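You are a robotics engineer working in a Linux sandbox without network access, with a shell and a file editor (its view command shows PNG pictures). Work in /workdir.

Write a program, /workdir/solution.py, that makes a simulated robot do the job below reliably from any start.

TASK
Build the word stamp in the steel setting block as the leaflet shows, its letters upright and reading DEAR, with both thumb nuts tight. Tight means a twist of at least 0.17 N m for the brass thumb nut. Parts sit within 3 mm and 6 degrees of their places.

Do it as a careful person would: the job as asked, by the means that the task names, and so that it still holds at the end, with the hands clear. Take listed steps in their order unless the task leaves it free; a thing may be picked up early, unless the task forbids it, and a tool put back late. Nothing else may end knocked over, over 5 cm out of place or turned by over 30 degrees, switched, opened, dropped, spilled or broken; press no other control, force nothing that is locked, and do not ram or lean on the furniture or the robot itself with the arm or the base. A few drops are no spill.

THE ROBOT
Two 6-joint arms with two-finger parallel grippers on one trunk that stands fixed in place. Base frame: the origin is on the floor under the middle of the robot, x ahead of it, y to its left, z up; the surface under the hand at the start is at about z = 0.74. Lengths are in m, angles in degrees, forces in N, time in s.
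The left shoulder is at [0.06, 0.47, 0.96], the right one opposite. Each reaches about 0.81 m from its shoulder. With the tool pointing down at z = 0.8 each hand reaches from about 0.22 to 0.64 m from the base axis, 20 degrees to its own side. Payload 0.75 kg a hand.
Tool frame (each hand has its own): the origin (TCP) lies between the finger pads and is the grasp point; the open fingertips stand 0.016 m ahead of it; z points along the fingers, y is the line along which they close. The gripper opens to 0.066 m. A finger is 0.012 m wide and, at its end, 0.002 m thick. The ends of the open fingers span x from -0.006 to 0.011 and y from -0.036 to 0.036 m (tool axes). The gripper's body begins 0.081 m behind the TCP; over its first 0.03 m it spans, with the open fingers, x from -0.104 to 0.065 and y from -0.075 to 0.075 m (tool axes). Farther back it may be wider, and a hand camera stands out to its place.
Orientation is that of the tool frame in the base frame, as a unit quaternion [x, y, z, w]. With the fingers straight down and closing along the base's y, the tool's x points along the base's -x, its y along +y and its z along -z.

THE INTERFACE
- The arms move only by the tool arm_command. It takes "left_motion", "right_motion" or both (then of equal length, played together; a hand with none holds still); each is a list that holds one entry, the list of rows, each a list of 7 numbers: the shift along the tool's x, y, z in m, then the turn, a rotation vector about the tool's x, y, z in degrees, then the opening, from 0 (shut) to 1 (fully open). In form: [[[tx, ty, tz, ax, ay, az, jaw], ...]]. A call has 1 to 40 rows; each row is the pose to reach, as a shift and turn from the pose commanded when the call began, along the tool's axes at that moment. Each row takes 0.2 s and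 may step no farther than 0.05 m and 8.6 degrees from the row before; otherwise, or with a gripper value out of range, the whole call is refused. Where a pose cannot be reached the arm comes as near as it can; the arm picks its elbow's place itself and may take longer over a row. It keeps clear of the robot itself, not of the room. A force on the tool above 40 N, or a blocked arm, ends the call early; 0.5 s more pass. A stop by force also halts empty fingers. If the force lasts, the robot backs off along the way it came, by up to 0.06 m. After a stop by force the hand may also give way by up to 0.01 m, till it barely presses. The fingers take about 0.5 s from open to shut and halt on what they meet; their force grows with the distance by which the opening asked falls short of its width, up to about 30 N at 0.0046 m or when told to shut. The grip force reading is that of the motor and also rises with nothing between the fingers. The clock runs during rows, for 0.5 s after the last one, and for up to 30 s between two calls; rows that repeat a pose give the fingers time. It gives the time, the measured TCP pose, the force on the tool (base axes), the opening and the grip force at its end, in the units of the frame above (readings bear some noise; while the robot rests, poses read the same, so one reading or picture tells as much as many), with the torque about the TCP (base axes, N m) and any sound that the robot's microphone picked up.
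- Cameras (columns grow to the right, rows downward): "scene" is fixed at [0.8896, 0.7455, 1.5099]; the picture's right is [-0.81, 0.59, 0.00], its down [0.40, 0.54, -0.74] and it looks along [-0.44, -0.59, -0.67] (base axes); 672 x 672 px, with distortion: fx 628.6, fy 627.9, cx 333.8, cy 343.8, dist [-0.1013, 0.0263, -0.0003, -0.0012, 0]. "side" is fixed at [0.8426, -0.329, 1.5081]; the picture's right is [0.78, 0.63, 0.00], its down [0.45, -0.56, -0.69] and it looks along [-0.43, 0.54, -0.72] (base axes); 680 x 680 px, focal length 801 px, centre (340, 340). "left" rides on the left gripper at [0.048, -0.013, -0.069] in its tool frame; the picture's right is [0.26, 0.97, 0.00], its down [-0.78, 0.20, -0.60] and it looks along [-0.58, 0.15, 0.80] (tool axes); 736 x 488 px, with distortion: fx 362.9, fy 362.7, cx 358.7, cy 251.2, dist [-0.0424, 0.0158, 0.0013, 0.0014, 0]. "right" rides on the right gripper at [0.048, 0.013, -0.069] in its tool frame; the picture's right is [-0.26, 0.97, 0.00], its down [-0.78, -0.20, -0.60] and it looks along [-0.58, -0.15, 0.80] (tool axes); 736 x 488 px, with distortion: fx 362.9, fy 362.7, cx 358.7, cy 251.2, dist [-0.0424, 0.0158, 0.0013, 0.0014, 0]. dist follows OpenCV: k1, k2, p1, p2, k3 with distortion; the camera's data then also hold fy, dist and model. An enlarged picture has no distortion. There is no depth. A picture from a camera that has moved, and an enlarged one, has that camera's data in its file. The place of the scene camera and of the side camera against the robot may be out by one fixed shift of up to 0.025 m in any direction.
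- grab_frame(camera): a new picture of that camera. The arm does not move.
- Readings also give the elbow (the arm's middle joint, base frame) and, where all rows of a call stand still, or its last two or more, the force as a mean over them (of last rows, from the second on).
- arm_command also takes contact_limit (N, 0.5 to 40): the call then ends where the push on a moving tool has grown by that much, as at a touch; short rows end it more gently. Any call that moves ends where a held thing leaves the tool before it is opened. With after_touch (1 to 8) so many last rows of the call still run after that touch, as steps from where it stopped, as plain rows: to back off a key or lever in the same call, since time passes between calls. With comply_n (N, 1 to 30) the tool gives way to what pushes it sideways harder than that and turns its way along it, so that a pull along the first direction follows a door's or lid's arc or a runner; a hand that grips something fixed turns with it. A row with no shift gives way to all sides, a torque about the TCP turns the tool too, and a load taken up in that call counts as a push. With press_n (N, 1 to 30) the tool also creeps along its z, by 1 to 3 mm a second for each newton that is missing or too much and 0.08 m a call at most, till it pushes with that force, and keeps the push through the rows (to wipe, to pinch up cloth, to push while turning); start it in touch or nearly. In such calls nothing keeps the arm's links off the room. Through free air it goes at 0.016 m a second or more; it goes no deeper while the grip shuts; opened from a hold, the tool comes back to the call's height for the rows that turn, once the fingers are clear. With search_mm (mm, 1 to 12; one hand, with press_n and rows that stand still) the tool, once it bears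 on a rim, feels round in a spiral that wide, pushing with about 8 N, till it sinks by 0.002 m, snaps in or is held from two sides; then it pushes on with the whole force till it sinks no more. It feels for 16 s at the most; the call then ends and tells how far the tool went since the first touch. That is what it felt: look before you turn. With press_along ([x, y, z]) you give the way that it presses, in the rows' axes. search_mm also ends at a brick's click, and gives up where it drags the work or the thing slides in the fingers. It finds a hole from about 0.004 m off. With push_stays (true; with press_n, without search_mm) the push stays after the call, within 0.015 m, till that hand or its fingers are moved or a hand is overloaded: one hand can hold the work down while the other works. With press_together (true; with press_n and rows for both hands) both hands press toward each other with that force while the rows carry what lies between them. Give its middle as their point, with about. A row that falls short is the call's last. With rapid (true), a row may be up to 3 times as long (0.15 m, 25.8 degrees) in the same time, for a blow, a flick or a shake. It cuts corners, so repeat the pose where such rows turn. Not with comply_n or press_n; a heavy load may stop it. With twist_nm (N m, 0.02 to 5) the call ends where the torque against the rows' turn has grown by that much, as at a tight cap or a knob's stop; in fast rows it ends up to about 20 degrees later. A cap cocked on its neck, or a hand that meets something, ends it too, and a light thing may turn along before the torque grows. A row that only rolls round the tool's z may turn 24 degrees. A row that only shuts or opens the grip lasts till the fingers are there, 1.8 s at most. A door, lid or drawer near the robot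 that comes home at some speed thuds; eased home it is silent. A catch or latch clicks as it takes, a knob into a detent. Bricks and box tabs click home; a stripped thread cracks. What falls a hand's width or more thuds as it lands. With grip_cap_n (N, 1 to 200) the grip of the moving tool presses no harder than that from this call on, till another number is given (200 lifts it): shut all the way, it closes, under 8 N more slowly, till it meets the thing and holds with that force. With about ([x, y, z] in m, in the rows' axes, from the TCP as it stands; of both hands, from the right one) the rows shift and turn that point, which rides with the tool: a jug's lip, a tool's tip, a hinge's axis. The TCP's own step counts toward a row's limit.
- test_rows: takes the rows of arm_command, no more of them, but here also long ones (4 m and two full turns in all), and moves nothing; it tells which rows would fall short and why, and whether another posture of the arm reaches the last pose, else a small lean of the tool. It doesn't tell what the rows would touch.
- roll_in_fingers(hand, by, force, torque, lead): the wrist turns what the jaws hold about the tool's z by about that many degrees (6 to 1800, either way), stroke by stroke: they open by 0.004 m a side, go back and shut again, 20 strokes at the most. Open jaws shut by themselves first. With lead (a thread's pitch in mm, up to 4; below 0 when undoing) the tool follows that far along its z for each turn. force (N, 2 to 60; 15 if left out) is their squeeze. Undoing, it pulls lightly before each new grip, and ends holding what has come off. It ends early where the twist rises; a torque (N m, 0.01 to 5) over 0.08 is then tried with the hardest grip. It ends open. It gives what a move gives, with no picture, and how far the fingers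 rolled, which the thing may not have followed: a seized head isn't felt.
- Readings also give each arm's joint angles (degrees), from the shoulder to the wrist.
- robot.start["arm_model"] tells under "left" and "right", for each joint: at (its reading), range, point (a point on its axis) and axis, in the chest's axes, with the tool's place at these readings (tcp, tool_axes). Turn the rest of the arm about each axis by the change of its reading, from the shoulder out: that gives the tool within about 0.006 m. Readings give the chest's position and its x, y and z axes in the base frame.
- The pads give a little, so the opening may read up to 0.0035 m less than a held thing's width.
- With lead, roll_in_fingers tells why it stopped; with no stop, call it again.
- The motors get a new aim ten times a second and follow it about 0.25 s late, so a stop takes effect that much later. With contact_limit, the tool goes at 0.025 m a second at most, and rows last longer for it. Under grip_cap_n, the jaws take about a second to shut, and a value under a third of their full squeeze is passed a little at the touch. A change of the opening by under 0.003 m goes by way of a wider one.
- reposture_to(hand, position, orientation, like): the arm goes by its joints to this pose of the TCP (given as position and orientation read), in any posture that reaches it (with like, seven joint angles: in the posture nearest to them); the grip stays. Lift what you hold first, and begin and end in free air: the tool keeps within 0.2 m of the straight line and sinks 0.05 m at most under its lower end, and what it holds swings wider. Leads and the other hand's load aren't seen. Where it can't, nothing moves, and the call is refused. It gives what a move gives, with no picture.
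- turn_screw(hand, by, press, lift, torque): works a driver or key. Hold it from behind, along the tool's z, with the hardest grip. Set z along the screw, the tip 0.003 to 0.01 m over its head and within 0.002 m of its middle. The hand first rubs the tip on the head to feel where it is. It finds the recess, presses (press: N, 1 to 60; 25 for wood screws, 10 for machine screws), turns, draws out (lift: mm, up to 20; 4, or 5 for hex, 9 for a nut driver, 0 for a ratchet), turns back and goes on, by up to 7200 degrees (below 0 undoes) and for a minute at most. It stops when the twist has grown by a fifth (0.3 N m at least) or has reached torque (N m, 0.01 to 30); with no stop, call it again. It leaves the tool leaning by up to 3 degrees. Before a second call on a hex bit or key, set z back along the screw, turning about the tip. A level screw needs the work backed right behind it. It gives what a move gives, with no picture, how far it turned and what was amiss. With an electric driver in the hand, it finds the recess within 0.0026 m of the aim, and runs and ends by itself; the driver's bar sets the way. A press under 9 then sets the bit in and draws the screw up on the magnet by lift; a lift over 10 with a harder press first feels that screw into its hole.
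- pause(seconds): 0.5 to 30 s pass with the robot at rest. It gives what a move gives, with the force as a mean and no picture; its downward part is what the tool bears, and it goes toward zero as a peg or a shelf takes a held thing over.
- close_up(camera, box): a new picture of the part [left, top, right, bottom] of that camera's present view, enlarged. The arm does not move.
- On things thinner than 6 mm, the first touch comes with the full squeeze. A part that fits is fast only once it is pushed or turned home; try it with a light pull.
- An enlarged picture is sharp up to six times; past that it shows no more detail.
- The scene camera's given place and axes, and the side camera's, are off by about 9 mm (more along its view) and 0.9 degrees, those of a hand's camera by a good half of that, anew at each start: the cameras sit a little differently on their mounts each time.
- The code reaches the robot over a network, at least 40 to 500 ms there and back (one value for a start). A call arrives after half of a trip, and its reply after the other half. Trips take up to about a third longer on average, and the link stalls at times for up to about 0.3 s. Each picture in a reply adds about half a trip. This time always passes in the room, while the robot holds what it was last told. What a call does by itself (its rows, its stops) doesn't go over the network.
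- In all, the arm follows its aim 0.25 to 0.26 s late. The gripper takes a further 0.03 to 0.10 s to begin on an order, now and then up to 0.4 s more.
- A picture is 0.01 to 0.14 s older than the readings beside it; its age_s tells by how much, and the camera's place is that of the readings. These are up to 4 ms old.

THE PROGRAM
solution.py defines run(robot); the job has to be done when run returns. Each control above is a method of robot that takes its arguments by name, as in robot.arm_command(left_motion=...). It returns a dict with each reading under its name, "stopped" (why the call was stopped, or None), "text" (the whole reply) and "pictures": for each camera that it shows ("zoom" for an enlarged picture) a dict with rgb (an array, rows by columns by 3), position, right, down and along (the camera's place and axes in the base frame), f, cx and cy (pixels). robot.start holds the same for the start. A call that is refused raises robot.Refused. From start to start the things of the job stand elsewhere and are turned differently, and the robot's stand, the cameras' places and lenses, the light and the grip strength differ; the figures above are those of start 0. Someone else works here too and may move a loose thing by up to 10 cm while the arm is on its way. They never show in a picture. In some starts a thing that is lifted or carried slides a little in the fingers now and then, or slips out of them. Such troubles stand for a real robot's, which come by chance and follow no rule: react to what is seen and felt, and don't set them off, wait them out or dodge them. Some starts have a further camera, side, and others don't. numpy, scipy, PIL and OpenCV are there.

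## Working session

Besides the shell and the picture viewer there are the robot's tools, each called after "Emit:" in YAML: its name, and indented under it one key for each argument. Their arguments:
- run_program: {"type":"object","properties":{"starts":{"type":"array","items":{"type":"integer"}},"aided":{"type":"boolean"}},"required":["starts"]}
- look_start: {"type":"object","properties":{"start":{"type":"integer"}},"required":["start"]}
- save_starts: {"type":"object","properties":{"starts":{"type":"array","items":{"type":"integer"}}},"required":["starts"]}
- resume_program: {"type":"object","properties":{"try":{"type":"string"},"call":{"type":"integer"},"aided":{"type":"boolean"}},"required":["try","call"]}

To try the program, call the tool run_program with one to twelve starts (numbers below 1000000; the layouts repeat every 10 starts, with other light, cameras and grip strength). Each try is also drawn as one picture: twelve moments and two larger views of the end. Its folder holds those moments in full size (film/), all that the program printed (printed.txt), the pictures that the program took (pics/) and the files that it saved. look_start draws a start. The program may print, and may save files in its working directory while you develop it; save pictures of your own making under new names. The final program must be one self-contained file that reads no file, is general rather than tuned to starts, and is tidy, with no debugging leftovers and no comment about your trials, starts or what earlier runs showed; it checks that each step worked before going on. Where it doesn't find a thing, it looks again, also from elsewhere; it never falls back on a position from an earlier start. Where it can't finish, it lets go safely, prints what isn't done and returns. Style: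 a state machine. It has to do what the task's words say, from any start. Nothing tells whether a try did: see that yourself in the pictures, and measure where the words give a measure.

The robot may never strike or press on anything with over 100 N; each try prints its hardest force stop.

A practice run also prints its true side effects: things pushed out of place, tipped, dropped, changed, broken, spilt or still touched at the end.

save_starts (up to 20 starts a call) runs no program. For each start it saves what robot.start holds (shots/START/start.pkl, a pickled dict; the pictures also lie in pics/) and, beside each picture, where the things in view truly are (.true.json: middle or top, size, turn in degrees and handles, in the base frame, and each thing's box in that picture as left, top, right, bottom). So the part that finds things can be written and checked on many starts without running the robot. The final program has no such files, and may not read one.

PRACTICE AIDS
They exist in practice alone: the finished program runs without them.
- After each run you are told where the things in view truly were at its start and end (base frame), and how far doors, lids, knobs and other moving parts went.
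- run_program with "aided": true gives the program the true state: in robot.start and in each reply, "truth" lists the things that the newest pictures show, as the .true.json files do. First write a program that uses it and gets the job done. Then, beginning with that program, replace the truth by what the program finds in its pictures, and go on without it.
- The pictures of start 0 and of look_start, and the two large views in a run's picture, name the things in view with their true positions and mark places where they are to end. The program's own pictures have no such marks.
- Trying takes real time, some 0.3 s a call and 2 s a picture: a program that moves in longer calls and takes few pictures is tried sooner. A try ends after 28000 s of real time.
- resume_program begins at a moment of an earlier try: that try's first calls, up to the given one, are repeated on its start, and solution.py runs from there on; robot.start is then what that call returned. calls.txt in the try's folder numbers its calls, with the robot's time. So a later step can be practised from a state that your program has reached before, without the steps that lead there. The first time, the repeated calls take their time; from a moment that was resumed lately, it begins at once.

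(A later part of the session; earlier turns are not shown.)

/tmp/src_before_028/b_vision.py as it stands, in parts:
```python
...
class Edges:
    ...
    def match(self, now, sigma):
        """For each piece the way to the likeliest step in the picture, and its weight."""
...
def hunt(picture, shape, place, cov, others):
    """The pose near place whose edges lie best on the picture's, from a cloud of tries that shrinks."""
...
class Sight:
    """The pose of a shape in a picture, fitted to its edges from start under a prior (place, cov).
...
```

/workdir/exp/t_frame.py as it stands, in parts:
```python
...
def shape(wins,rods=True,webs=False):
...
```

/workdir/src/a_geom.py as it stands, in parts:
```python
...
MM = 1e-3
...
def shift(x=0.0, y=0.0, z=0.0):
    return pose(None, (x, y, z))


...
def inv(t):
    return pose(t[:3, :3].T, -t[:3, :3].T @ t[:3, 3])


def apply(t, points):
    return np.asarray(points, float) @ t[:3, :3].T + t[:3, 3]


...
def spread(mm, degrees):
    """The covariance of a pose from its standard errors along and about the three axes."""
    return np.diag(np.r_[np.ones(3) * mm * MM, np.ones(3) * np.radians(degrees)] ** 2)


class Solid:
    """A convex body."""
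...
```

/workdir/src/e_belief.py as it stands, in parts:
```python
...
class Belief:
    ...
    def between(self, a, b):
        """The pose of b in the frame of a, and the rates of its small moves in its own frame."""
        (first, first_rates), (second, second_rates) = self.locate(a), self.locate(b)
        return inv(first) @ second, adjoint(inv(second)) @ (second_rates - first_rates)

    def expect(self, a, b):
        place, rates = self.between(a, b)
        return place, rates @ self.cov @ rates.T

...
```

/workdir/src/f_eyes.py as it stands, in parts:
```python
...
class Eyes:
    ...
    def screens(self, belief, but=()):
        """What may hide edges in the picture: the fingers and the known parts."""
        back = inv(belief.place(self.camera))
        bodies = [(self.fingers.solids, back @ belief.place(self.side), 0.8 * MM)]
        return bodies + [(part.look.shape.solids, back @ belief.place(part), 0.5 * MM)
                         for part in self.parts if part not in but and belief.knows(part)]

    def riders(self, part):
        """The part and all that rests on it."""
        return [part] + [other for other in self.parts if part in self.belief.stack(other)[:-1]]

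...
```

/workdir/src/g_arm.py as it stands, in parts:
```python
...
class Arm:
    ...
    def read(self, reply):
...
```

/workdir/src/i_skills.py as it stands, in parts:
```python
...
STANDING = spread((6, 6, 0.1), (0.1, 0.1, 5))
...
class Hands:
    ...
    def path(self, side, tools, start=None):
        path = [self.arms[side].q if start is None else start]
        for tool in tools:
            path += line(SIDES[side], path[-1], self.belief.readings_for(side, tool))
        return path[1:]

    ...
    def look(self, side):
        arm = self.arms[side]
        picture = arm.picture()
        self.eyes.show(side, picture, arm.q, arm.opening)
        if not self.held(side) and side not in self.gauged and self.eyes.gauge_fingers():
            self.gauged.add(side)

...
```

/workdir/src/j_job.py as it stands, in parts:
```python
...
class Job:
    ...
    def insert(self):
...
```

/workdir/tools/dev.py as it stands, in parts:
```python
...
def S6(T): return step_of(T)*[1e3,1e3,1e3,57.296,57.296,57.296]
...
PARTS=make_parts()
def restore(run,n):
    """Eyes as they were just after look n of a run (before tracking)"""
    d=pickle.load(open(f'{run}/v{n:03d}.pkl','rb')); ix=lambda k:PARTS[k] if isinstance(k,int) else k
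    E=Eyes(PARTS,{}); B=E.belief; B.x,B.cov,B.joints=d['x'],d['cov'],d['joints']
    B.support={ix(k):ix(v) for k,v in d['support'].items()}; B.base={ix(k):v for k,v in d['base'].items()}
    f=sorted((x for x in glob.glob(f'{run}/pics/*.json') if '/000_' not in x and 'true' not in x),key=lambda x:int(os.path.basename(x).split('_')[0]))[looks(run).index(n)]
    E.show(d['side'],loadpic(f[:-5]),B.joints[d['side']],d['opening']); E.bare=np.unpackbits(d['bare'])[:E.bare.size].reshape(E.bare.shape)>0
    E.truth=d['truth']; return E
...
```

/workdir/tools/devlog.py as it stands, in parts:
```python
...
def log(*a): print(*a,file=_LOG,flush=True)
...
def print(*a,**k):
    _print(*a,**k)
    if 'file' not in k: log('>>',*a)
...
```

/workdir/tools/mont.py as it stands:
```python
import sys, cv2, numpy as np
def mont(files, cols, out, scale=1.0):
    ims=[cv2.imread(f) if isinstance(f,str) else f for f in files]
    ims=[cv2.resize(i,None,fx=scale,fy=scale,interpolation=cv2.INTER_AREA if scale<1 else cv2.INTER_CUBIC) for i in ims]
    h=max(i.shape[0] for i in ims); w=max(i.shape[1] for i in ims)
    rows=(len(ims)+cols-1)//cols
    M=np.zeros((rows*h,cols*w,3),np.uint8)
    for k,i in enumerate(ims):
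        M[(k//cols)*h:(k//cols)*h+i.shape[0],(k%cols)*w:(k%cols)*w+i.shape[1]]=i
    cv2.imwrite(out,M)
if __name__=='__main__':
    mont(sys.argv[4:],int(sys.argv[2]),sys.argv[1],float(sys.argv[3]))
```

View /workdir/start0/pics/000_side.png

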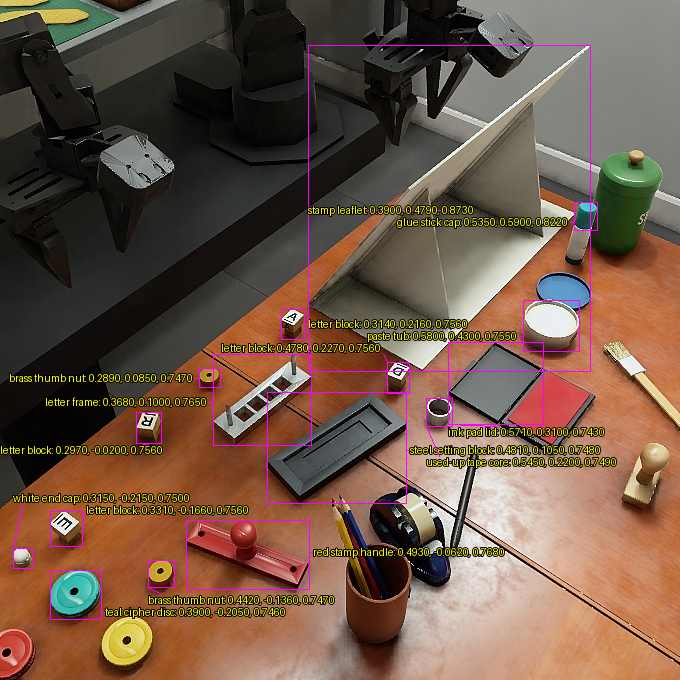

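```bash
cd /workdir && cat exp/x_roll3.py; cat exp/x_trunk.py; ls runs | tail -12; ls runs/033_start106 | head -30
```

```text
def _run(robot):
    arm=Arm(robot,'left')
    other=Arm(robot,'right')
    other.anchor(joints_for(-1, raised(other.tool, max(0.0, 1.07 - other.tool[2, 3])))); other.anchor(joints_for(-1,PARKING['right']))
    arm.anchor(joints_for(1, raised(arm.tool, max(0.0, 1.07 - arm.tool[2, 3]))))
    R=[]
    def roll(b,hold=0,**k):
        d=arm.aim[5]-b; n=int(abs(d)/22)+1
        st=[np.r_[0,0,0,0,0,np.radians(d*i/n)] for i in list(range(1,n+1))+[n]*hold]
        s=arm.rows(st,**k); arm.aim=arm.aim.copy(); arm.aim[5]=b; R.append(np.r_[arm.aim-arm.q,(arm.tool[:3,3]-T0[:3,3])*1e3])
    def series(tag,a,b,hold,n=8):
        R.clear()
        for k in range(n): roll(b if k%2 else a,hold)
        A=np.array(R); log('RES',tag,a,b,'hold',hold,'\nRES   sh',A[:,1],'\nRES   el',A[:,2],'\nRES   z ',A[:,8].round(1))
    T0=hanging((0.46,0.055,0.88),30); q0=joints_for(1,T0)
    arm.anchor(joints_for(1,raised(T0,.02))); arm.anchor(q0)
    series('anchor',-150,20,2); series('anchor',-20,20,2); series('anchor',-150,20,0); series('anchor',-150,20,8,6)
    series('anchor',76,116,2)
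    arm.follow(line(1,arm.q,joints_for(1,raised(T0,.03)))); arm.follow(line(1,arm.q,q0))
    series('follow',116,76,2); series('follow',-150,20,2); series('follow',-150,20,8,6)
def _run(robot):
    arm=Arm(robot,'left')
    other=Arm(robot,'right')
    other.anchor(joints_for(-1, raised(other.tool, max(0.0, 1.07 - other.tool[2, 3])))); other.anchor(joints_for(-1,PARKING['right']))
    arm.anchor(joints_for(1, raised(arm.tool, max(0.0, 1.07 - arm.tool[2, 3]))))
    def tool(x,y,z,yaw,lean): return shift(x,y,z)@turn('z',yaw)@turn('y',180+lean)
    first=True
    for y in (0.05,):
      for yaw,lean in ((180,30),(180,0),(135,20),(90,0),(0,-30),(90,30)):
        arm.anchor(joints_for(1,tool(.34,y,.98,yaw,lean))); back=inv(tool_at(1,arm.aim))
        for x in (.22,.26,.28,.30,.32,.34,.36):
            zs=np.arange(.92,.755,-.005)
            rows=[[*s[:3].tolist(),*np.degrees(s[3:]).tolist(),.5] for s in [step_of(back@tool(x,y,z,yaw,lean)) for z in zs]]
            r=robot.test_rows(left_motion=[rows])
            if first: log(r.keys()); first=False
            log('RES',y,yaw,lean,x,'|',r['text'].replace('\n',' / ')[:330])
    arm.anchor(joints_for(1,tool(.30,.02,.92,180,30)))
    arm.follow(line(1,arm.q,joints_for(1,tool(.30,.02,.82,180,30)))); log(arm.reply['text'][:900]); log(list(arm.reply.keys()))
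    arm.rows([np.zeros(6)]*2); log(arm.reply['text'][:200])
    # what a twist stop does to the aim
    arm.anchor(joints_for(1,tool(.40,.1,.95,0,0))); arm.anchor(joints_for(1,tool(.46,.055,.9,0,0)))
    for k in range(3):
        s=arm.rows([np.r_[0,0,0,0,0,np.radians(20*i*(-1)**k)] for i in range(1,5)],twist_nm=.02); log('TW',s,arm.aim-arm.q,arm.tool[:3,3]*1e3)
        arm.rows([np.zeros(6)]*6); log('TW after',arm.aim-arm.q,arm.tool[:3,3]*1e3)
033_start104
033_start105
033_start106
033_start107
033_start108
033_start109
034_start100
035_start100
036_start100
037_start100
037_start106
038_start100
calls.txt
film
film.png
log.txt
pics
printed.txt
s000_RISE.pkl
s004_SURVEY.pkl
s015_CHOOSE.pkl
s015_PICK.pkl
s027_INSERT.pkl
s047_VERIFY.pkl
s048_CHOOSE.pkl
s048_DRAW.pkl
s074_CHOOSE.pkl
s074_PICK.pkl
s077_CHOOSE.pkl
s077_PICK.pkl
s086_INSERT.pkl
s1013_RECOVER.pkl
s1016_CHOOSE.pkl
s1016_SCREW.pkl
s1016_SURVEY.pkl
s1040_RECOVER.pkl
s1043_CHOOSE.pkl
s1043_SCREW.pkl
s1043_SURVEY.pkl
s1074_RECOVER.pkl
s1077_CHOOSE.pkl
s1077_SCREW.pkl
```

```bash
cd /workdir && grep -v '^RES' runs/038_start100/log.txt | tail -40 | cut -c1-420; echo; grep -h 'RES' runs/036_start100/log.txt | head -30 | cut -c1-220; cat exp/x_roll2.py | head -40
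```

```text
left_mean force: [-0.81, -0.63, 1.53]
left_wrist_torque: [0.11, -0.04, 0.07]
left_gripper_width: 0.0659
left_gripper_force: 0.0
left_joint angles: [72.6, 36.2, 0.0, 88.9, -37.6, 51.5, -83.9]
left_elbow: [0.1267, 0.2525, 1.1674]
right_position: [0.2786, -0.3404, 1.0727]
right_orientation: [-0.13, 0.992, 0.003, 0.003]
right_ft_force: [1.4, 0.0, 0.4]
right_mean force: [0.41, 0.54, 0.0]
right_wrist_torque: [0.02, 0.03, 0.0]
right_gripper_width: 0.0661
right_gripper_force: 0.0
right_joint angles: [30.5, -20.1, 0.0, 108.2, 0.2, 91.5, 15.6]
right_elbow: [0.019, -0.4957, 1.2605]
left joints allow a turn about the tool's z of: [90.0, -260.0]
chest position: [0.0, -0.0001, 0.9601]
chest axes: [[1.0, 0.0, 0.0], [0.0, 1.0, 0.0], [0.0, 0.0, 1.0]]
['stopped', 'text', 'clock', 'left_position', 'left_orientation', 'left_ft_force', 'left_mean force', 'left_wrist_torque', 'left_gripper_width', 'left_gripper_force', 'left_joint angles', 'left_elbow', 'right_position', 'right_orientation', 'right_ft_force', 'right_mean force', 'right_wrist_torque', 'right_gripper_width', 'right_gripper_force', 'right_joint angles', 'right_elbow', "left joints allow a turn about the 
   #12 t43 l arm_ xyz [300.5  20.  821.5] F [-0.19 -0.58  1.87] w 65.9 g 0 
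clock: 43.2
left_position: [0.3005, 0.02, 0.8215]
left_orientation: [0.966, 0.003, 0.259, 0.002]
left_ft_force: [-0.2, -1.0, 1.2]
left_mean force: [-0.19, -0.58, 1.87]
left_wrist_torque: [0.09, -0.01,
   #13 t46 l repo xyz [398.7 101.1 940.1] F [ 0.5 -0.6 -2.6] w 65.9 g 0 
   #14 t48 l repo xyz [459.6  54.9 905.2] F [-7.4  6.5 -1.5] w 65.9 g 0 
   #15 t49 l arm_ xyz [460.   54.9 904.4] F [-2.3  3.   0.6] w 65.9 g 0 
TW None [-0.02 -0.49 -0.77  0.05  0.2  79.68] [460.   54.9 904.4]
   #16 t51 l arm_ xyz [460.   54.9 904.3] F [-2.5   2.37 -0.23] w 65.9 g 0 
TW after [-0.02 -0.67 -0.44  0.04 -0.06 79.75] [460.   54.9 904.3]
   #17 t53 l arm_ xyz [459.9  55.  904. ] F [-1.9  1.   0.2] w 65.9 g 0 
TW None [-0.01 -0.63 -0.57  0.    0.02  0.45] [459.9  55.  904. ]
   #18 t55 l arm_ xyz [459.9  55.  903.9] F [-1.64  1.38 -0.19] w 65.9 g 0 
TW after [-0.01 -0.63 -0.59  0.    0.04  0.45] [459.9  55.  903.9]
   #19 t58 l arm_ xyz [459.5  55.4 897.3] F [ 4.6 -4.8  0. ] w 65.9 g 0 
TW None [-0.   -0.99 -1.16 -0.01  0.53 79.61] [459.5  55.4 897.3]
   #20 t60 l arm_ xyz [459.4  55.5 897.1] F [ 4.37 -4.66  1.1 ] w 65.9 g 0 
TW after [-0.   -0.92 -1.33 -0.01  0.63 79.61] [459.4  55.5 897.1]

def _run(robot):
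    arm=Arm(robot,'left')
    other=Arm(robot,'right')
    other.anchor(joints_for(-1, raised(other.tool, max(0.0, 1.07 - other.tool[2, 3])))); other.anchor(joints_for(-1,PARKING['right']))
    arm.anchor(joints_for(1, raised(arm.tool, max(0.0, 1.07 - arm.tool[2, 3]))))
    def rec(tag): log(tag,'t %.1f'%arm.reply['clock'],'aim-q',arm.aim-arm.q,'tcp',(arm.tool[:3,3]-T0[:3,3])*1e3)
    def roll(b,tag,hold=0,**k):
        d=arm.aim[5]-b; n=int(abs(d)/22)+1
        st=[np.r_[0,0,0,0,0,np.radians(d*i/n)] for i in list(range(1,n+1))+[n]*hold]
        s=arm.rows(st,**k); arm.aim=arm.aim.copy(); arm.aim[5]=b; rec('%s %d %s'%(tag,b,s or ''))
    T0=hanging((0.46,0.055,0.88),30); q0=joints_for(1,T0)
    arm.anchor(joints_for(1,raised(T0,.02))); arm.anchor(q0); rec('start')
    for k in range(4): arm.rows([np.zeros(6)]*4); rec('zero')
    for k in range(8): roll(76+(k%2==0)*1,'one')
    for k in range(8): roll(76+(k%2==0)*40,'forty')
    for k in range(8): roll(76+(k%2==0)*40,'twist',twist_nm=.3)
    for k in range(6): roll(76+(k%2==0)*40,'hold8',8)
    for k in range(6): q=q0.copy(); q[5]=76-(k%2==0)*100; arm.anchor(q); rec('repo')
    for k in range(3):
        r=arm.call('roll_in_fingers',hand='left',by=360,force=15,lead=1); rec('rif'); log([l for l in r['text'].split('\n') if ':' not in l[:28]][:4], r['stopped'])
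    log(r['text'])
```

```bash
cd /workdir && grep -h 'RES' runs/038_start100/log.txt | head -4 | cut -c1-420; grep -h -i 'short' runs/*/calls.txt | head -5 | cut -c1-400; for r in 035 036; do grep -v '^   #' runs/${r}_start100/log.txt | cut -c1-200 | head -60; done
```

```text
RES 0.05 180 30 0.22 | left hand would fall short: row 24, 25, 26, 27, 28, 29, 30, 31, 32, 33, 34 (row 24: the arm would meet the robot's body; short by 0.004 m and 0.0 degrees; no clear posture reaches the last pose from here; it does with the tool turned by [0.0, 30.0, 0.0] degrees about the base axes)
RES 0.05 180 30 0.26 | left hand would fall short: row 25, 26, 27, 28, 29, 30, 31, 32, 33, 34 (row 25: the arm would meet the robot's body; short by 0.006 m and 0.0 degrees; no clear posture reaches the last pose from here; it does with the tool turned by [0.0, 30.0, 0.0] degrees about the base axes)
RES 0.05 180 30 0.28 | left hand would fall short: row 25, 26, 27, 28, 29, 30, 31, 32, 33, 34 (row 25: the arm would meet the robot's body; short by 0.006 m and 0.0 degrees; no clear posture reaches the last pose from here; it does with the tool turned by [0.0, 30.0, 0.0] degrees about the base axes)
RES 0.05 180 30 0.3 | left hand would fall short: row 25, 26, 27, 28, 29, 30, 31, 32, 33, 34 (row 25: the arm would meet the robot's body; short by 0.006 m and 0.0 degrees; no clear posture reaches the last pose from here; it does with the tool turned by [-18.0, 21.0, -11.0] degrees about the base axes)
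accepted shift 0.5
accepted shift 1
accepted shift 1.5
refused shift 2
refused shift 3
refused shift 5
accepted z 0.5
accepted z 1
refused z 2
refused z 3
refused z 5
accepted tilt 0.05
accepted tilt 0.1
accepted tilt 0.2
accepted tilt 0.3
accepted tilt 0.5
accepted tilt 1
accepted tilt 2
POSE (0.46, 0.055, 0.88) [46.05 53.47 38.61 -0.   87.92 76.05] 0.5886875996655612
start aim-q [-0.2  -0.99  0.43 -0.06 -0.29 -0.1 ] tcp [ 0.1 -0.4 -3. ]
pure 20 aim-q [-0.11 -2.03  0.22 -0.02 -0.13 -0.33] tcp [-0.2 -0.6 -3.6]
pure -150 aim-q [-0.07 -2.05 -0.75 -0.06  0.29 -0.18] tcp [-1.5  1.2 -8.8]
pure 20 aim-q [-0.09 -2.04 -0.6   0.18  0.16  0.26] tcp [-1.   1.5 -7.9]
pure -150 aim-q [ 0.02 -1.88 -0.6  -0.1   0.29 -0.34] tcp [-0.4  1.1 -6.3]
pure 20 aim-q [ 0.09 -1.86  0.32  0.01 -0.56  0.22] tcp [ 0.7  1.5 -1.3]
pure -150 aim-q [-0.05 -1.87 -0.79 -0.06  0.15 -0.16] tcp [-1.6  1.6 -7.2]
pure 20 aim-q [-0.1  -1.82  0.09  0.04 -0.53  0.04] tcp [-1.   0.8 -2.1]
sh+0.3 -150 aim-q [-0.07 -1.54 -0.65  0.01  0.06 -0.08] tcp [-1.4  1.4 -6.1]
sh+0.3 20 aim-q [-0.08 -1.34 -0.37  0.07  0.    0.28] tcp [-0.5  0.7 -2.7]
sh+0.3 -150 aim-q [-0.03 -1.33  0.04 -0.04 -0.36 -0.15] tcp [-0.3  0.5 -0.4]
sh+0.3 20 aim-q [-0.03 -1.46 -0.06 -0.05 -0.38  0.11] tcp [-0.7  1.  -2.3]
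sh+0.3 -150 aim-q [-0.02 -1.32 -0.77  0.05  0.38 -0.27] tcp [-0.3  1.1 -4.6]
sh+0.3 20 aim-q [-0.04 -1.29 -0.98  0.14  0.25  0.32] tcp [-1.   2.1 -5.4]
sh-0.6 -150 aim-q [-0.05 -1.82  0.71  0.08 -0.79 -0.3 ] tcp [ 0.6 -0.1  4.2]
sh-0.6 20 aim-q [-0.03 -1.8  -0.65 -0.02  0.2   0.22] tcp [-0.5  0.9 -2.7]
sh-0.6 -150 aim-q [-0.05 -1.77  0.1   0.03 -0.48 -0.52] tcp [-0.2  0.6  1.5]
sh-0.6 20 aim-q [-0.02 -1.71 -0.9  -0.05  0.11  0.12] tcp [-1.3  1.7 -3.1]
sh-0.6 -150 aim-q [-0.   -1.75 -0.67 -0.05  0.18 -0.25] tcp [-0.4  1.1 -2.4]
sh-0.6 20 aim-q [-0.03 -1.57 -0.36 -0.06 -0.16  0.22] tcp [-0.5  0.7  1.1]
short -20 aim-q [-0.05 -1.11 -0.15  0.03 -0.32 -0.12] tcp [-0.1  0.5  3.8]
short 20 aim-q [-0.05 -1.26 -0.2   0.01 -0.23  0.2 ] tcp [-0.2  0.5  2. ]
short -20 aim-q [-0.   -1.23 -0.08 -0.08 -0.25 -0.32] tcp [0.2 0.3 3. ]
short 20 aim-q [-0.02 -1.29 -0.13  0.01 -0.27  0.11] tcp [0.  0.6 2.1]
short -20 aim-q [-0.04 -1.22 -1.44  0.04  0.61 -0.43] tcp [-1.2  1.8 -4.1]
short 20 aim-q [-0.02 -1.19 -0.98  0.04  0.32  0.12] tcp [-0.5  1.4 -1.4]
short -20 aim-q [-0.02 -1.22 -0.94 -0.02  0.35 -0.34] tcp [-0.5  1.1 -1.4]
short 20 aim-q [-0.03 -1.06 -0.6   0.01 -0.03  0.34] tcp [-0.4  1.   1.9]
orbit -150 aim-q [-0.04 -1.1  -1.01  0.02  0.37 -0.39] tcp [-2.4  1.6 -0.6]
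orbit 20 aim-q [-0.05 -1.17 -0.14 -0.1  -0.14  0.45] tcp [ 1.7 -1.1  3.3]
orbit -150 aim-q [-0.02 -1.37  0.17 -0.   -0.38 -0.13] tcp [-1.4  0.7  2.9]
orbit 20 aim-q [-0.04 -1.14 -0.36 -0.12 -0.2   0.21] tcp [ 1.  -0.4  2.4]
orbit -150 aim-q [-0.02 -1.32  0.13 -0.09 -0.31  0.1 ] tcp [-1.5  0.4  3.1]
orbit 20 aim-q [-0.03 -1.17 -0.35  0.03 -0.14  0.46] tcp [ 1.6 -0.1  2.1]
q3 -150 aim-q [-0.03 -1.23 -0.72  0.11  0.13 -0.37] tcp [-1.5  0.1 -0.4]
q3 20 aim-q [ 0.   -1.19 -0.45 -0.13 -0.18  0.39] tcp [-1.9 -0.2  1.4]
q4 -150 aim-q [ 0.02 -1.19 -0.9  -0.06  0.18 -0.32] tcp [-3.1  1.6 -0.9]
q4 20 aim-q [-0.03 -1.17 -0.06  0.13 -0.13  0.11] tcp [-1.6  0.2  3.7]
POSE (0.42, 0.15, 0.88) [41.63 30.18 81.25 -0.   68.57 71.63] 0.4963145071423965
start aim-q [ 0.08 -0.65  0.43  0.32 -0.66  0.18] tcp [-0.5 -0.4  1.1]
pure 20 aim-q [-0.07 -1.4  -0.29 -0.09 -0.07 -0.28] tcp [-1.3 -0.8 -1.8]
start t 8.0 aim-q [-0.04 -0.46  0.01 -0.03 -0.29  0.16] tcp [ 0.5 -1.3  8.8]
zero t 9.7 aim-q [-0.06 -0.55  0.07  0.02 -0.36  0.14] tcp [ 0.4 -1.2  8.2]
zero t 11.3 aim-q [-0.06 -0.53 -0.07  0.02 -0.24  0.15] tcp [ 0.4 -1.1  7.7]
zero t 13.0 aim-q [-0.1  -0.59 -0.07  0.08 -0.29  0.11] tcp [ 0.1 -1.1  7.1]
zero t 14.7 aim-q [-0.09 -0.56 -0.19  0.08 -0.19  0.11] tcp [ 0.1 -1.   6.7]
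one 77  t 15.7 aim-q [-0.08 -0.57 -0.4   0.14 -0.07  0.12] tcp [ 0.1 -0.5  5.5]
one 76  t 16.8 aim-q [-0.06 -0.68 -0.26 -0.07 -0.22 -0.27] tcp [-0.4 -0.8  5.2]
one 77  t 17.8 aim-q [-0.05 -0.68 -0.36 -0.06 -0.11  0.3 ] tcp [-0.3 -0.7  4.6]
one 76  t 18.9 aim-q [-0.05 -0.82 -0.02 -0.01 -0.41 -0.38] tcp [-0.2 -0.6  5. ]
one 77  t 20.0 aim-q [-0.04 -0.7  -0.15 -0.06 -0.3   0.31] tcp [-0.2 -0.7  5.5]
one 76  t 21.0 aim-q [-0.04 -1.05  0.43  0.05 -0.73 -0.36] tcp [ 0.2 -0.5  5. ]
one 77  t 22.1 aim-q [-0.02 -1.02 -0.48  0.05  0.15  0.19] tcp [ 0.2 -0.2  0.6]
one 76  t 23.2 aim-q [-0.01 -0.94 -0.85 -0.06  0.39 -0.33] tcp [-0.3 -0.1 -0.6]
forty 116  t 24.4 aim-q [-0.04 -0.98 -0.85 -0.    0.31  0.17] tcp [-0.6  0.  -0.9]
forty 76  t 25.7 aim-q [ 0.   -0.91 -0.53 -0.06  0.03 -0.18] tcp [-0.2  0.   1.4]
forty 116  t 27.0 aim-q [-0.01 -1.11 -0.15 -0.   -0.25  0.55] tcp [-0.1 -0.1  1.4]
forty 76  t 28.3 aim-q [-0.   -1.   -0.35 -0.06 -0.06 -0.18] tcp [-0.1 -0.2  1.5]
forty 116  t 29.5 aim-q [-0.   -0.98 -0.39 -0.02 -0.03  0.56] tcp [ 0.  -0.1  1.5]
forty 76  t 30.8 aim-q [ 0.02 -1.08 -0.14 -0.06 -0.2  -0.3 ] tcp [ 0.2 -0.2  1.8]
forty 116  t 32.0 aim-q [-0.   -1.06 -0.33 -0.   -0.12  0.15] tcp [-0.1  0.1  1. ]
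forty 76  t 33.3 aim-q [-0.02 -0.92 -0.68 -0.    0.09 -0.35] tcp [-0.5  0.2  0.5]
twist 116  t 34.6 aim-q [-0.04 -1.   -0.57  0.02 -0.05  0.27] tcp [-0.7  0.3  0.3]
twist 76  t 35.9 aim-q [-0.04 -0.95 -0.56 -0.   -0.   -0.59] tcp [-0.6  0.   0.9]
twist 116  t 37.1 aim-q [-0.04 -1.06 -0.68  0.04  0.01  0.26] tcp [-0.9  0.5 -0.9]
twist 76  t 38.4 aim-q [-0.04 -0.99 -0.36  0.06 -0.26 -0.37] tcp [-0.6  0.3  1.5]
twist 116  t 39.7 aim-q [-0.04 -1.04 -0.26  0.02 -0.32  0.53] tcp [-0.6  0.2  1.5]
twist 76  t 41.0 aim-q [-0.02 -0.91 -0.52 -0.   -0.08 -0.35] tcp [-0.5  0.2  1.5]
twist 116  t 42.2 aim-q [-0.04 -1.1  -0.14  0.02 -0.39  0.53] tcp [-0.5  0.1  1.6]
twist 76  t 43.5 aim-q [-0.02 -1.02 -0.25 -0.   -0.24 -0.57] tcp [-0.3  0.   1.8]
hold8 116  t 46.4 aim-q [-0.01 -0.97 -0.49 -0.   -0.05  0.3 ] tcp [-0.3  0.2  1. ]
hold8 76  t 49.3 aim-q [-0.01 -1.01 -0.48 -0.   -0.02 -0.23] tcp [-0.3  0.1  0.7]
hold8 116  t 52.1 aim-q [-0.02 -1.04 -0.46 -0.   -0.01  0.29] tcp [-0.3  0.   0.5]
hold8 76  t 55.0 aim-q [-0.   -1.   -0.43 -0.06  0.03 -0.18] tcp [-0.1 -0.2  1. ]
hold8 116  t 57.9 aim-q [ 0.01 -1.06 -0.49 -0.1  -0.1  -0.09] tcp [-0.6  0.3  0.2]
hold8 76  t 60.8 aim-q [-0.03 -0.99 -0.34 -0.   -0.18 -0.35] tcp [-0.4  0.   1.6]
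repo t 63.1 aim-q [-0.   -0.99 -0.37 -0.   -0.14 -0.42] tcp [-0.2  0.2  1.4]
repo t 65.4 aim-q [-0.04 -0.96 -0.69  0.16  0.09  0.35] tcp [-0.3  0.5  0.1]
repo t 67.7 aim-q [-0.   -1.   -0.42 -0.   -0.09 -0.16] tcp [-0.2  0.2  1.1]
repo t 70.1 aim-q [-0.05 -1.06 -0.3   0.16 -0.19  0.09] tcp [-0.2  0.2  1.1]
repo t 72.4 aim-q [ 0.01 -0.86 -0.79 -0.11  0.17 -0.24] tcp [-0.6  0.2  0.5]
repo t 74.8 aim-q [-0.01 -1.06 -0.4   0.06 -0.15  0.27] tcp [-0.3  0.4  0.6]
clock: 79.8
left_position: [0.4599, 0.0551, 0.881]
left_orientation: [-0.256, 0.967, 0.0, 0.001]
left_ft_force: [-4.4, 3.6, -0.6]
left_mean force: [-4.49, 5.13, -1.02]
left_wrist_torque: [-0.12, -0.09, -0.02]
left_gripper_width: 0.0
left_gripper_force: 5.5
left_joint angles: [46.1, 53.5, 0.0, 38.5, 0.0, 88.0, 75.7]
left_elbow: [0.2513, 0.2717, 1.0923]
right_position: [0.2785, -0.3411, 1.0729]
right_orientation: [-0.129, 0.992, 0.002, 0.003]
right_ft_force: [-0.3, 0.7, -0.5]
right_mean force: [0.22, -0.02, -0.04]
right_wrist_torque: [0.01, 0.0, -0.01]
right_gripper_width: 0.0661
right_gripper_force: 0.1
right_joint angles: [30.5, -20.2, 0.0, 108.1, 0.1, 91.6, 15.6]
right_elbow: [0.0161, -0.4951, 1.265]
```

```bash
cd /workdir && grep -h 'RES' runs/037_start10*/log.txt | cut -c1-200 | head -70; head -5 runs/033_start102/calls.txt | cut -c1-300; grep -c . runs/033_start102/calls.txt; grep -i -v 'None$' runs/033_start102/calls.txt | sed -n '300,303p' | cut -c1-300
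```

```text
RES anchor -150 20 hold 2 
RES   sh [-0.96 -1.04 -1.   -0.87 -0.89 -0.96 -1.   -0.89] 
RES   el [-0.45 -0.38 -0.56 -1.02 -0.68 -0.66 -0.4  -0.14] 
RES   z  [ 1.4  0.9  0.4 -0.7  0.8  0.3  1.2  3.6]
RES anchor -20 20 hold 2 
RES   sh [-1.05 -1.14 -1.   -1.02 -1.   -0.89 -0.93 -0.99] 
RES   el [-0.28 -0.12 -0.33 -0.26 -0.42 -0.74 -0.33 -0.24] 
RES   z  [1.3 1.3 1.6 1.7 1.1 0.5 2.3 2.1]
RES anchor -150 20 hold 0 
RES   sh [-1.03 -1.11 -1.16 -1.1  -1.05 -1.21 -1.15 -1.05] 
RES   el [-0.33 -0.4  -0.17 -0.34 -0.44 -0.7  -0.75 -0.5 ] 
RES   z  [ 1.3  0.1  0.8  0.5  0.5 -2.5 -2.1  0.2]
RES anchor -150 20 hold 8 
RES   sh [-1.13 -1.12 -1.13 -0.94 -1.08 -1.08] 
RES   el [-0.9  -0.25 -1.61  0.14 -0.57 -0.55] 
RES   z  [-2.7  0.8 -6.4  4.6 -0.5 -0.4]
RES anchor 76 116 hold 2 
RES   sh [-1.1  -1.24 -1.11 -1.15 -1.14 -1.13 -1.08 -1.12] 
RES   el [-0.37 -0.16 -0.13 -0.45 -0.46 -0.48 -0.57 -0.68] 
RES   z  [ 0.3  0.1  1.5 -0.6 -0.5 -0.5 -0.5 -1.4]
RES follow 116 76 hold 2 
RES   sh [-2.15 -2.21 -2.27 -1.92 -1.98 -1.84 -1.8  -1.83] 
RES   el [-0.32 -0.11  0.06 -1.08 -0.86 -1.05 -1.02 -0.86] 
RES   z  [-4.6 -4.1 -3.8 -6.3 -5.7 -5.3 -4.8 -4.2]
RES follow -150 20 hold 2 
RES   sh [-1.73 -1.76 -1.55 -1.6  -1.56 -1.48 -1.59 -1.43] 
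RES   el [-0.08 -0.58 -0.12 -0.53  0.61 -0.61 -0.2  -0.5 ] 
RES   z  [ 0.9 -2.1  2.4 -0.2  6.2  0.6  1.6  1.7]
RES follow -150 20 hold 8 
RES   sh [-1.36 -1.27 -1.33 -1.38 -1.39 -1.29] 
RES   el [-0.62 -0.03 -0.69  0.14 -1.06  0.16] 
RES   z  [ 1.7  5.7  1.6  5.5 -0.9  6.5]
RES anchor -150 20 hold 2 
RES   sh [-0.96 -0.78 -0.98 -0.96 -0.99 -0.95 -0.92 -1.05] 
RES   el [-0.86 -0.75 -0.29 -0.76 -0.51 -0.6  -0.3  -0.13] 
RES   z  [-0.8  1.6  2.  -0.3  0.7  0.7  2.5  2.1]
RES anchor -20 20 hold 2 
RES   sh [-1.06 -0.81 -0.88 -0.87 -0.85 -0.81 -0.91 -0.97] 
RES   el [-0.28 -0.88 -0.77 -0.77 -0.84 -0.86 -0.73 -0.35] 
RES   z  [1.2 0.6 0.5 0.6 0.4 0.7 0.4 1.8]
RES anchor -150 20 hold 0 
RES   sh [-1.11 -1.01 -1.06 -1.01 -1.12 -1.01 -1.04 -0.95] 
RES   el [-0.27  0.06 -0.27 -0.88 -0.   -0.5  -0.1  -0.58] 
RES   z  [ 0.8  3.5  1.3 -1.4  2.1  0.6  2.3  0.7]
RES anchor -150 20 hold 8 
RES   sh [-1.06 -0.89 -0.9  -0.98 -1.13 -0.99] 
RES   el [-0.38 -0.95 -0.95 -0.55 -0.81 -0.78] 
RES   z  [ 0.7 -0.6 -0.7  0.6 -2.3 -0.7]
RES anchor 76 116 hold 2 
RES   sh [-1.02 -0.87 -1.03 -1.09 -1.13 -1.1  -1.02 -1.05] 
RES   el [-0.63 -1.18 -0.54 -0.41  0.04 -0.28 -0.94 -1.15] 
RES   z  [-0.2 -1.6  0.2  0.3  2.2  0.8 -1.8 -3.2]
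RES follow 116 76 hold 2 
RES   sh [-1.05 -1.18 -1.01 -1.07 -1.02 -1.2  -1.17 -1.  ] 
RES   el [-0.42 -0.64 -0.86 -0.69 -0.73 -0.48 -0.25 -0.91] 
RES   z  [ -8.2 -10.7 -10.1  -9.8  -9.5 -10.   -8.5 -10.3]
RES follow -150 20 hold 2 
RES   sh [-1.1  -0.95 -0.96 -0.93 -1.01 -1.01 -1.07 -0.99] 
RES   el [-0.75 -0.75 -0.82 -0.69 -0.57 -0.64 -0.76 -0.81] 
RES   z  [-10.4  -8.9  -9.4  -8.4  -8.6  -9.  -10.2  -9.7]
RES follow -150 20 hold 8 
RES   sh [-1.05 -0.95 -1.19 -0.84 -0.95 -0.84] 
RES   el [-0.15 -0.49 -0.16 -0.99 -0.86 -0.99] 
RES   z  [-6.8 -7.6 -8.3 -9.1 -9.5 -9.1]
1 1.2 s reposture_to
2 2.3 s reposture_to
3 3.9 s reposture_to
4 5.9 s reposture_to
5 9.3 s arm_command
1006
300 593.1 s arm_command
301 593.3 s grab_frame
302 596.6 s arm_command
303 596.8 s grab_frame
```

```bash
cd /workdir && cp -r src src_033 && cat >> src/a_geom.py <<'EOF'


class Assembly:
    """Shapes that go together, each given with its pose; it serves wherever a Shape does."""

    def __init__(self, members):
        self.members = members
        self.solids = [Solid(apply(place, solid.points)) for shape, place in members for solid in shape.solids]

    def pieces(self, eye, length):
        cuts = [(shape.pieces(apply(inv(place), eye), length), place) for shape, place in self.members]
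        return (np.vstack([apply(place, middles) for (middles, _), place in cuts]),
                np.vstack([spans @ place[:3, :3].T for (_, spans), place in cuts]))
EOF
cat > exp/t_comp.py <<'EOF'
import sys; sys.path.insert(0,'/workdir/tools')
from dev import *
def test(run,n):
    E=restore('/workdir/runs/033_start%d'%run,n); B=E.belief; P=PARTS; blk=P[0]
    R=E.riders(blk); shape=Assembly([(p.look.shape,B.between(blk,p)[0]) for p in R]); others=E.screens(B,R)
    place,cov=B.expect(E.camera,blk); cov=cov+STANDING+spread(.2,.2)
    t=time.time(); s=Sight(E.picture,shape,place,cov,hunt(E.picture,shape,place,cov,others),others)
    print(run,n,len(R),'compound %.2f/%.2f n%d'%(s.score,s.share,s.count),S6(inv(place)@s.place),'t %.2f'%(time.time()-t))
    o1=E.screens(B,[blk]); s1=Sight(E.picture,blk.look.shape,place,cov,hunt(E.picture,blk.look.shape,place,cov,o1),o1)
    print('     alone %.2f/%.2f n%d'%(s1.score,s1.share,s1.count),S6(inv(place)@s1.place))
    out=[]
    for dx in (-43,-21.5,-13,13,21.5,43):
        p=s.place@shift(dx*MM); c=spread((1,1,.5),1)
        f=Sight(E.picture,shape,p,c,p,others); out.append('%.2f/%.2f'%(f.score,f.share))
    print('     shifted',*out)
if __name__=='__main__':
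    import re,subprocess
    for run in range(100,110):
        L=open('/workdir/runs/033_start%d/log.txt'%run).read().split('\n'); n=None; done=0
        for l in L:
            m=re.match(r'  look v(\d+)',l)
            if m: n=int(m[1])
            if 'sight setting block NO' in l and done<2: test(run,n); done+=1
EOF
python exp/t_comp.py
```

```text
100 29 1 compound 0.20/0.20 n83 [ 0.3  13.18  0.2  -0.04  0.01 -1.66] t 0.36
     alone 0.20/0.20 n83 [ 0.3  13.18  0.2  -0.04  0.01 -1.66]
     shifted 0.16/0.13 0.26/0.16 0.27/0.21 0.22/0.25 0.11/0.22 0.24/0.30
100 48 2 compound 0.78/0.76 n250 [ 2.48  0.5  -0.83  1.    0.16  0.17] t 0.45
     alone 0.96/0.30 n91 [ 0.44  0.36 -0.18 -0.   -0.11  0.13]
     shifted 0.67/0.50 0.70/0.63 0.68/0.69 0.67/0.79 0.61/0.88 0.53/0.97
101 194 5 compound 0.83/0.77 n367 [ 0.42 -0.1   0.03 -0.69  0.24  0.04] t 0.51
     alone 0.97/0.29 n86 [ 0.2   0.06 -0.01  0.12  0.04 -0.04]
     shifted 0.48/0.97 0.66/0.89 0.61/0.85 0.62/0.69 0.69/0.59 0.73/0.42
101 333 5 compound 0.49/0.42 n272 [-0.26 -5.83  3.97  1.18  0.12 -0.52] t 0.52
     alone 0.55/0.15 n58 [  0.39 -11.69   0.02  -0.01  -0.    -0.87]
     shifted 0.32/0.41 0.52/0.46 0.35/0.46 0.35/0.34 0.47/0.31 0.45/0.22
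102 24 1 compound 0.79/0.14 n56 [ 0.64  0.94  0.58 -0.05  0.05  0.15] t 0.32
     alone 0.79/0.14 n56 [ 0.64  0.94  0.58 -0.05  0.05  0.15]
     shifted 0.65/0.12 0.72/0.12 0.76/0.13 0.73/0.16 0.64/0.20 0.43/0.28
102 42 2 compound 0.76/0.73 n255 [-1.39  0.4   0.63 -0.81 -0.42  0.47] t 0.47
     alone 0.95/0.30 n94 [ 0.45  0.6  -0.   -0.16 -0.09  0.42]
     shifted 0.74/0.50 0.77/0.61 0.69/0.65 0.60/0.80 0.62/0.83 0.49/0.95
103 24 1 compound 0.74/0.16 n73 [ 0.13  1.11 -0.01 -0.1  -0.04  0.13] t 0.38
     alone 0.74/0.16 n73 [ 0.13  1.11 -0.01 -0.1  -0.04  0.13]
     shifted 0.74/0.14 0.76/0.17 0.66/0.16 0.61/0.22 0.55/0.23 0.35/0.32
103 39 2 compound 0.86/0.84 n348 [ 0.32  0.46  0.18  0.15 -0.17  0.07] t 0.47
     alone 0.97/0.29 n115 [-0.11  0.39  0.36  0.07 -0.33  0.05]
     shifted 0.72/0.58 0.74/0.71 0.68/0.77 0.63/0.93 0.60/0.94 0.54/0.84
104 81 2 compound 0.86/0.75 n266 [ 0.04 -0.11  0.14 -0.13 -0.16 -0.02] t 0.45
     alone 0.95/0.30 n88 [ 0.48  0.02 -0.04 -0.15 -0.01 -0.03]
     shifted 0.75/0.49 0.74/0.62 0.73/0.66 0.68/0.79 0.62/0.86 0.51/0.97
104 83 2 compound 0.80/0.76 n280 [ 0.54  0.06 -0.23 -0.19  0.23 -0.06] t 0.49
     alone 0.92/0.26 n95 [ 0.48  0.25 -0.02  0.08  0.3   0.24]
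     shifted 0.66/0.53 0.67/0.67 0.63/0.71 0.54/0.82 0.51/0.91 0.47/1.00
105 215 6 compound 0.87/0.59 n332 [ 0.15  0.2   0.1   0.29 -0.08 -0.07] t 0.50
     alone 1.00/0.23 n73 [0.3  0.12 0.22 0.06 0.09 0.04]
     shifted 0.53/0.88 0.63/0.76 0.56/0.70 0.62/0.50 0.67/0.41 0.65/0.27
105 227 6 compound 0.82/0.34 n157 [ 0.44  0.77 -0.56  0.6  -0.03  0.12] t 0.45
     alone 0.90/0.15 n39 [ 1.03 -0.06 -1.31  0.22 -0.1   0.69]
     shifted 0.52/0.47 0.52/0.42 0.54/0.38 0.59/0.29 0.63/0.25 0.63/0.16
106 48 2 compound 0.73/0.70 n234 [-0.87 -0.46 -0.91  0.66 -0.4   0.21] t 0.42
     alone 1.00/0.29 n88 [-0.01 -0.36 -0.33  0.04 -0.13  0.09]
     shifted 0.48/0.93 0.63/0.83 0.62/0.75 0.67/0.64 0.76/0.57 0.77/0.44
106 50 2 compound 0.90/0.71 n237 [-0.12 -0.05 -0.    0.09 -0.11 -0.  ] t 0.43
     alone 0.99/0.28 n83 [ 0.07 -0.09 -0.07  0.08  0.02 -0.05]
     shifted 0.54/0.94 0.70/0.80 0.66/0.78 0.72/0.64 0.80/0.60 0.76/0.44
107 25 1 compound 0.07/0.12 n41 [ 0.17 10.16 -0.01  0.01 -0.01 -1.  ] t 0.27
     alone 0.07/0.12 n41 [ 0.17 10.16 -0.01  0.01 -0.01 -1.  ]
     shifted 0.22/0.21 0.18/0.12 0.12/0.15 0.12/0.16 0.16/0.10 0.10/0.12
107 96 2 compound 0.81/0.72 n275 [ 0.48  0.09 -0.4   0.38 -0.24 -0.06] t 0.45
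     alone 0.96/0.28 n99 [ 0.52 -0.03 -0.04  0.13  0.23 -0.01]
     shifted 0.70/0.44 0.71/0.58 0.65/0.65 0.61/0.80 0.60/0.84 0.48/0.96
108 138 4 compound 0.65/0.76 n342 [-0.51  0.37  0.62 -0.75 -0.12 -0.01] t 0.50
     alone 0.96/0.28 n82 [-0.23  0.08 -0.02 -0.05 -0.1  -0.01]
     shifted 0.53/0.54 0.58/0.66 0.54/0.72 0.50/0.82 0.49/0.87 0.43/0.97
109 59 2 compound 0.84/0.74 n248 [ 0.99 -0.02  0.14 -0.3   0.49  0.17] t 0.31
     alone 0.91/0.28 n89 [ 0.08 -0.12  0.34 -0.07 -0.06 -0.06]
     shifted 0.68/0.47 0.71/0.61 0.64/0.67 0.64/0.78 0.63/0.84 0.46/0.95
109 183 5 compound 0.82/0.69 n288 [-0.63  0.39 -0.1  -0.5  -0.05  0.17] t 0.49
     alone 0.97/0.26 n75 [-0.12  0.33  0.08 -0.03 -0.05  0.02]
     shifted 0.48/0.95 0.62/0.81 0.55/0.79 0.57/0.57 0.63/0.48 0.60/0.32
```

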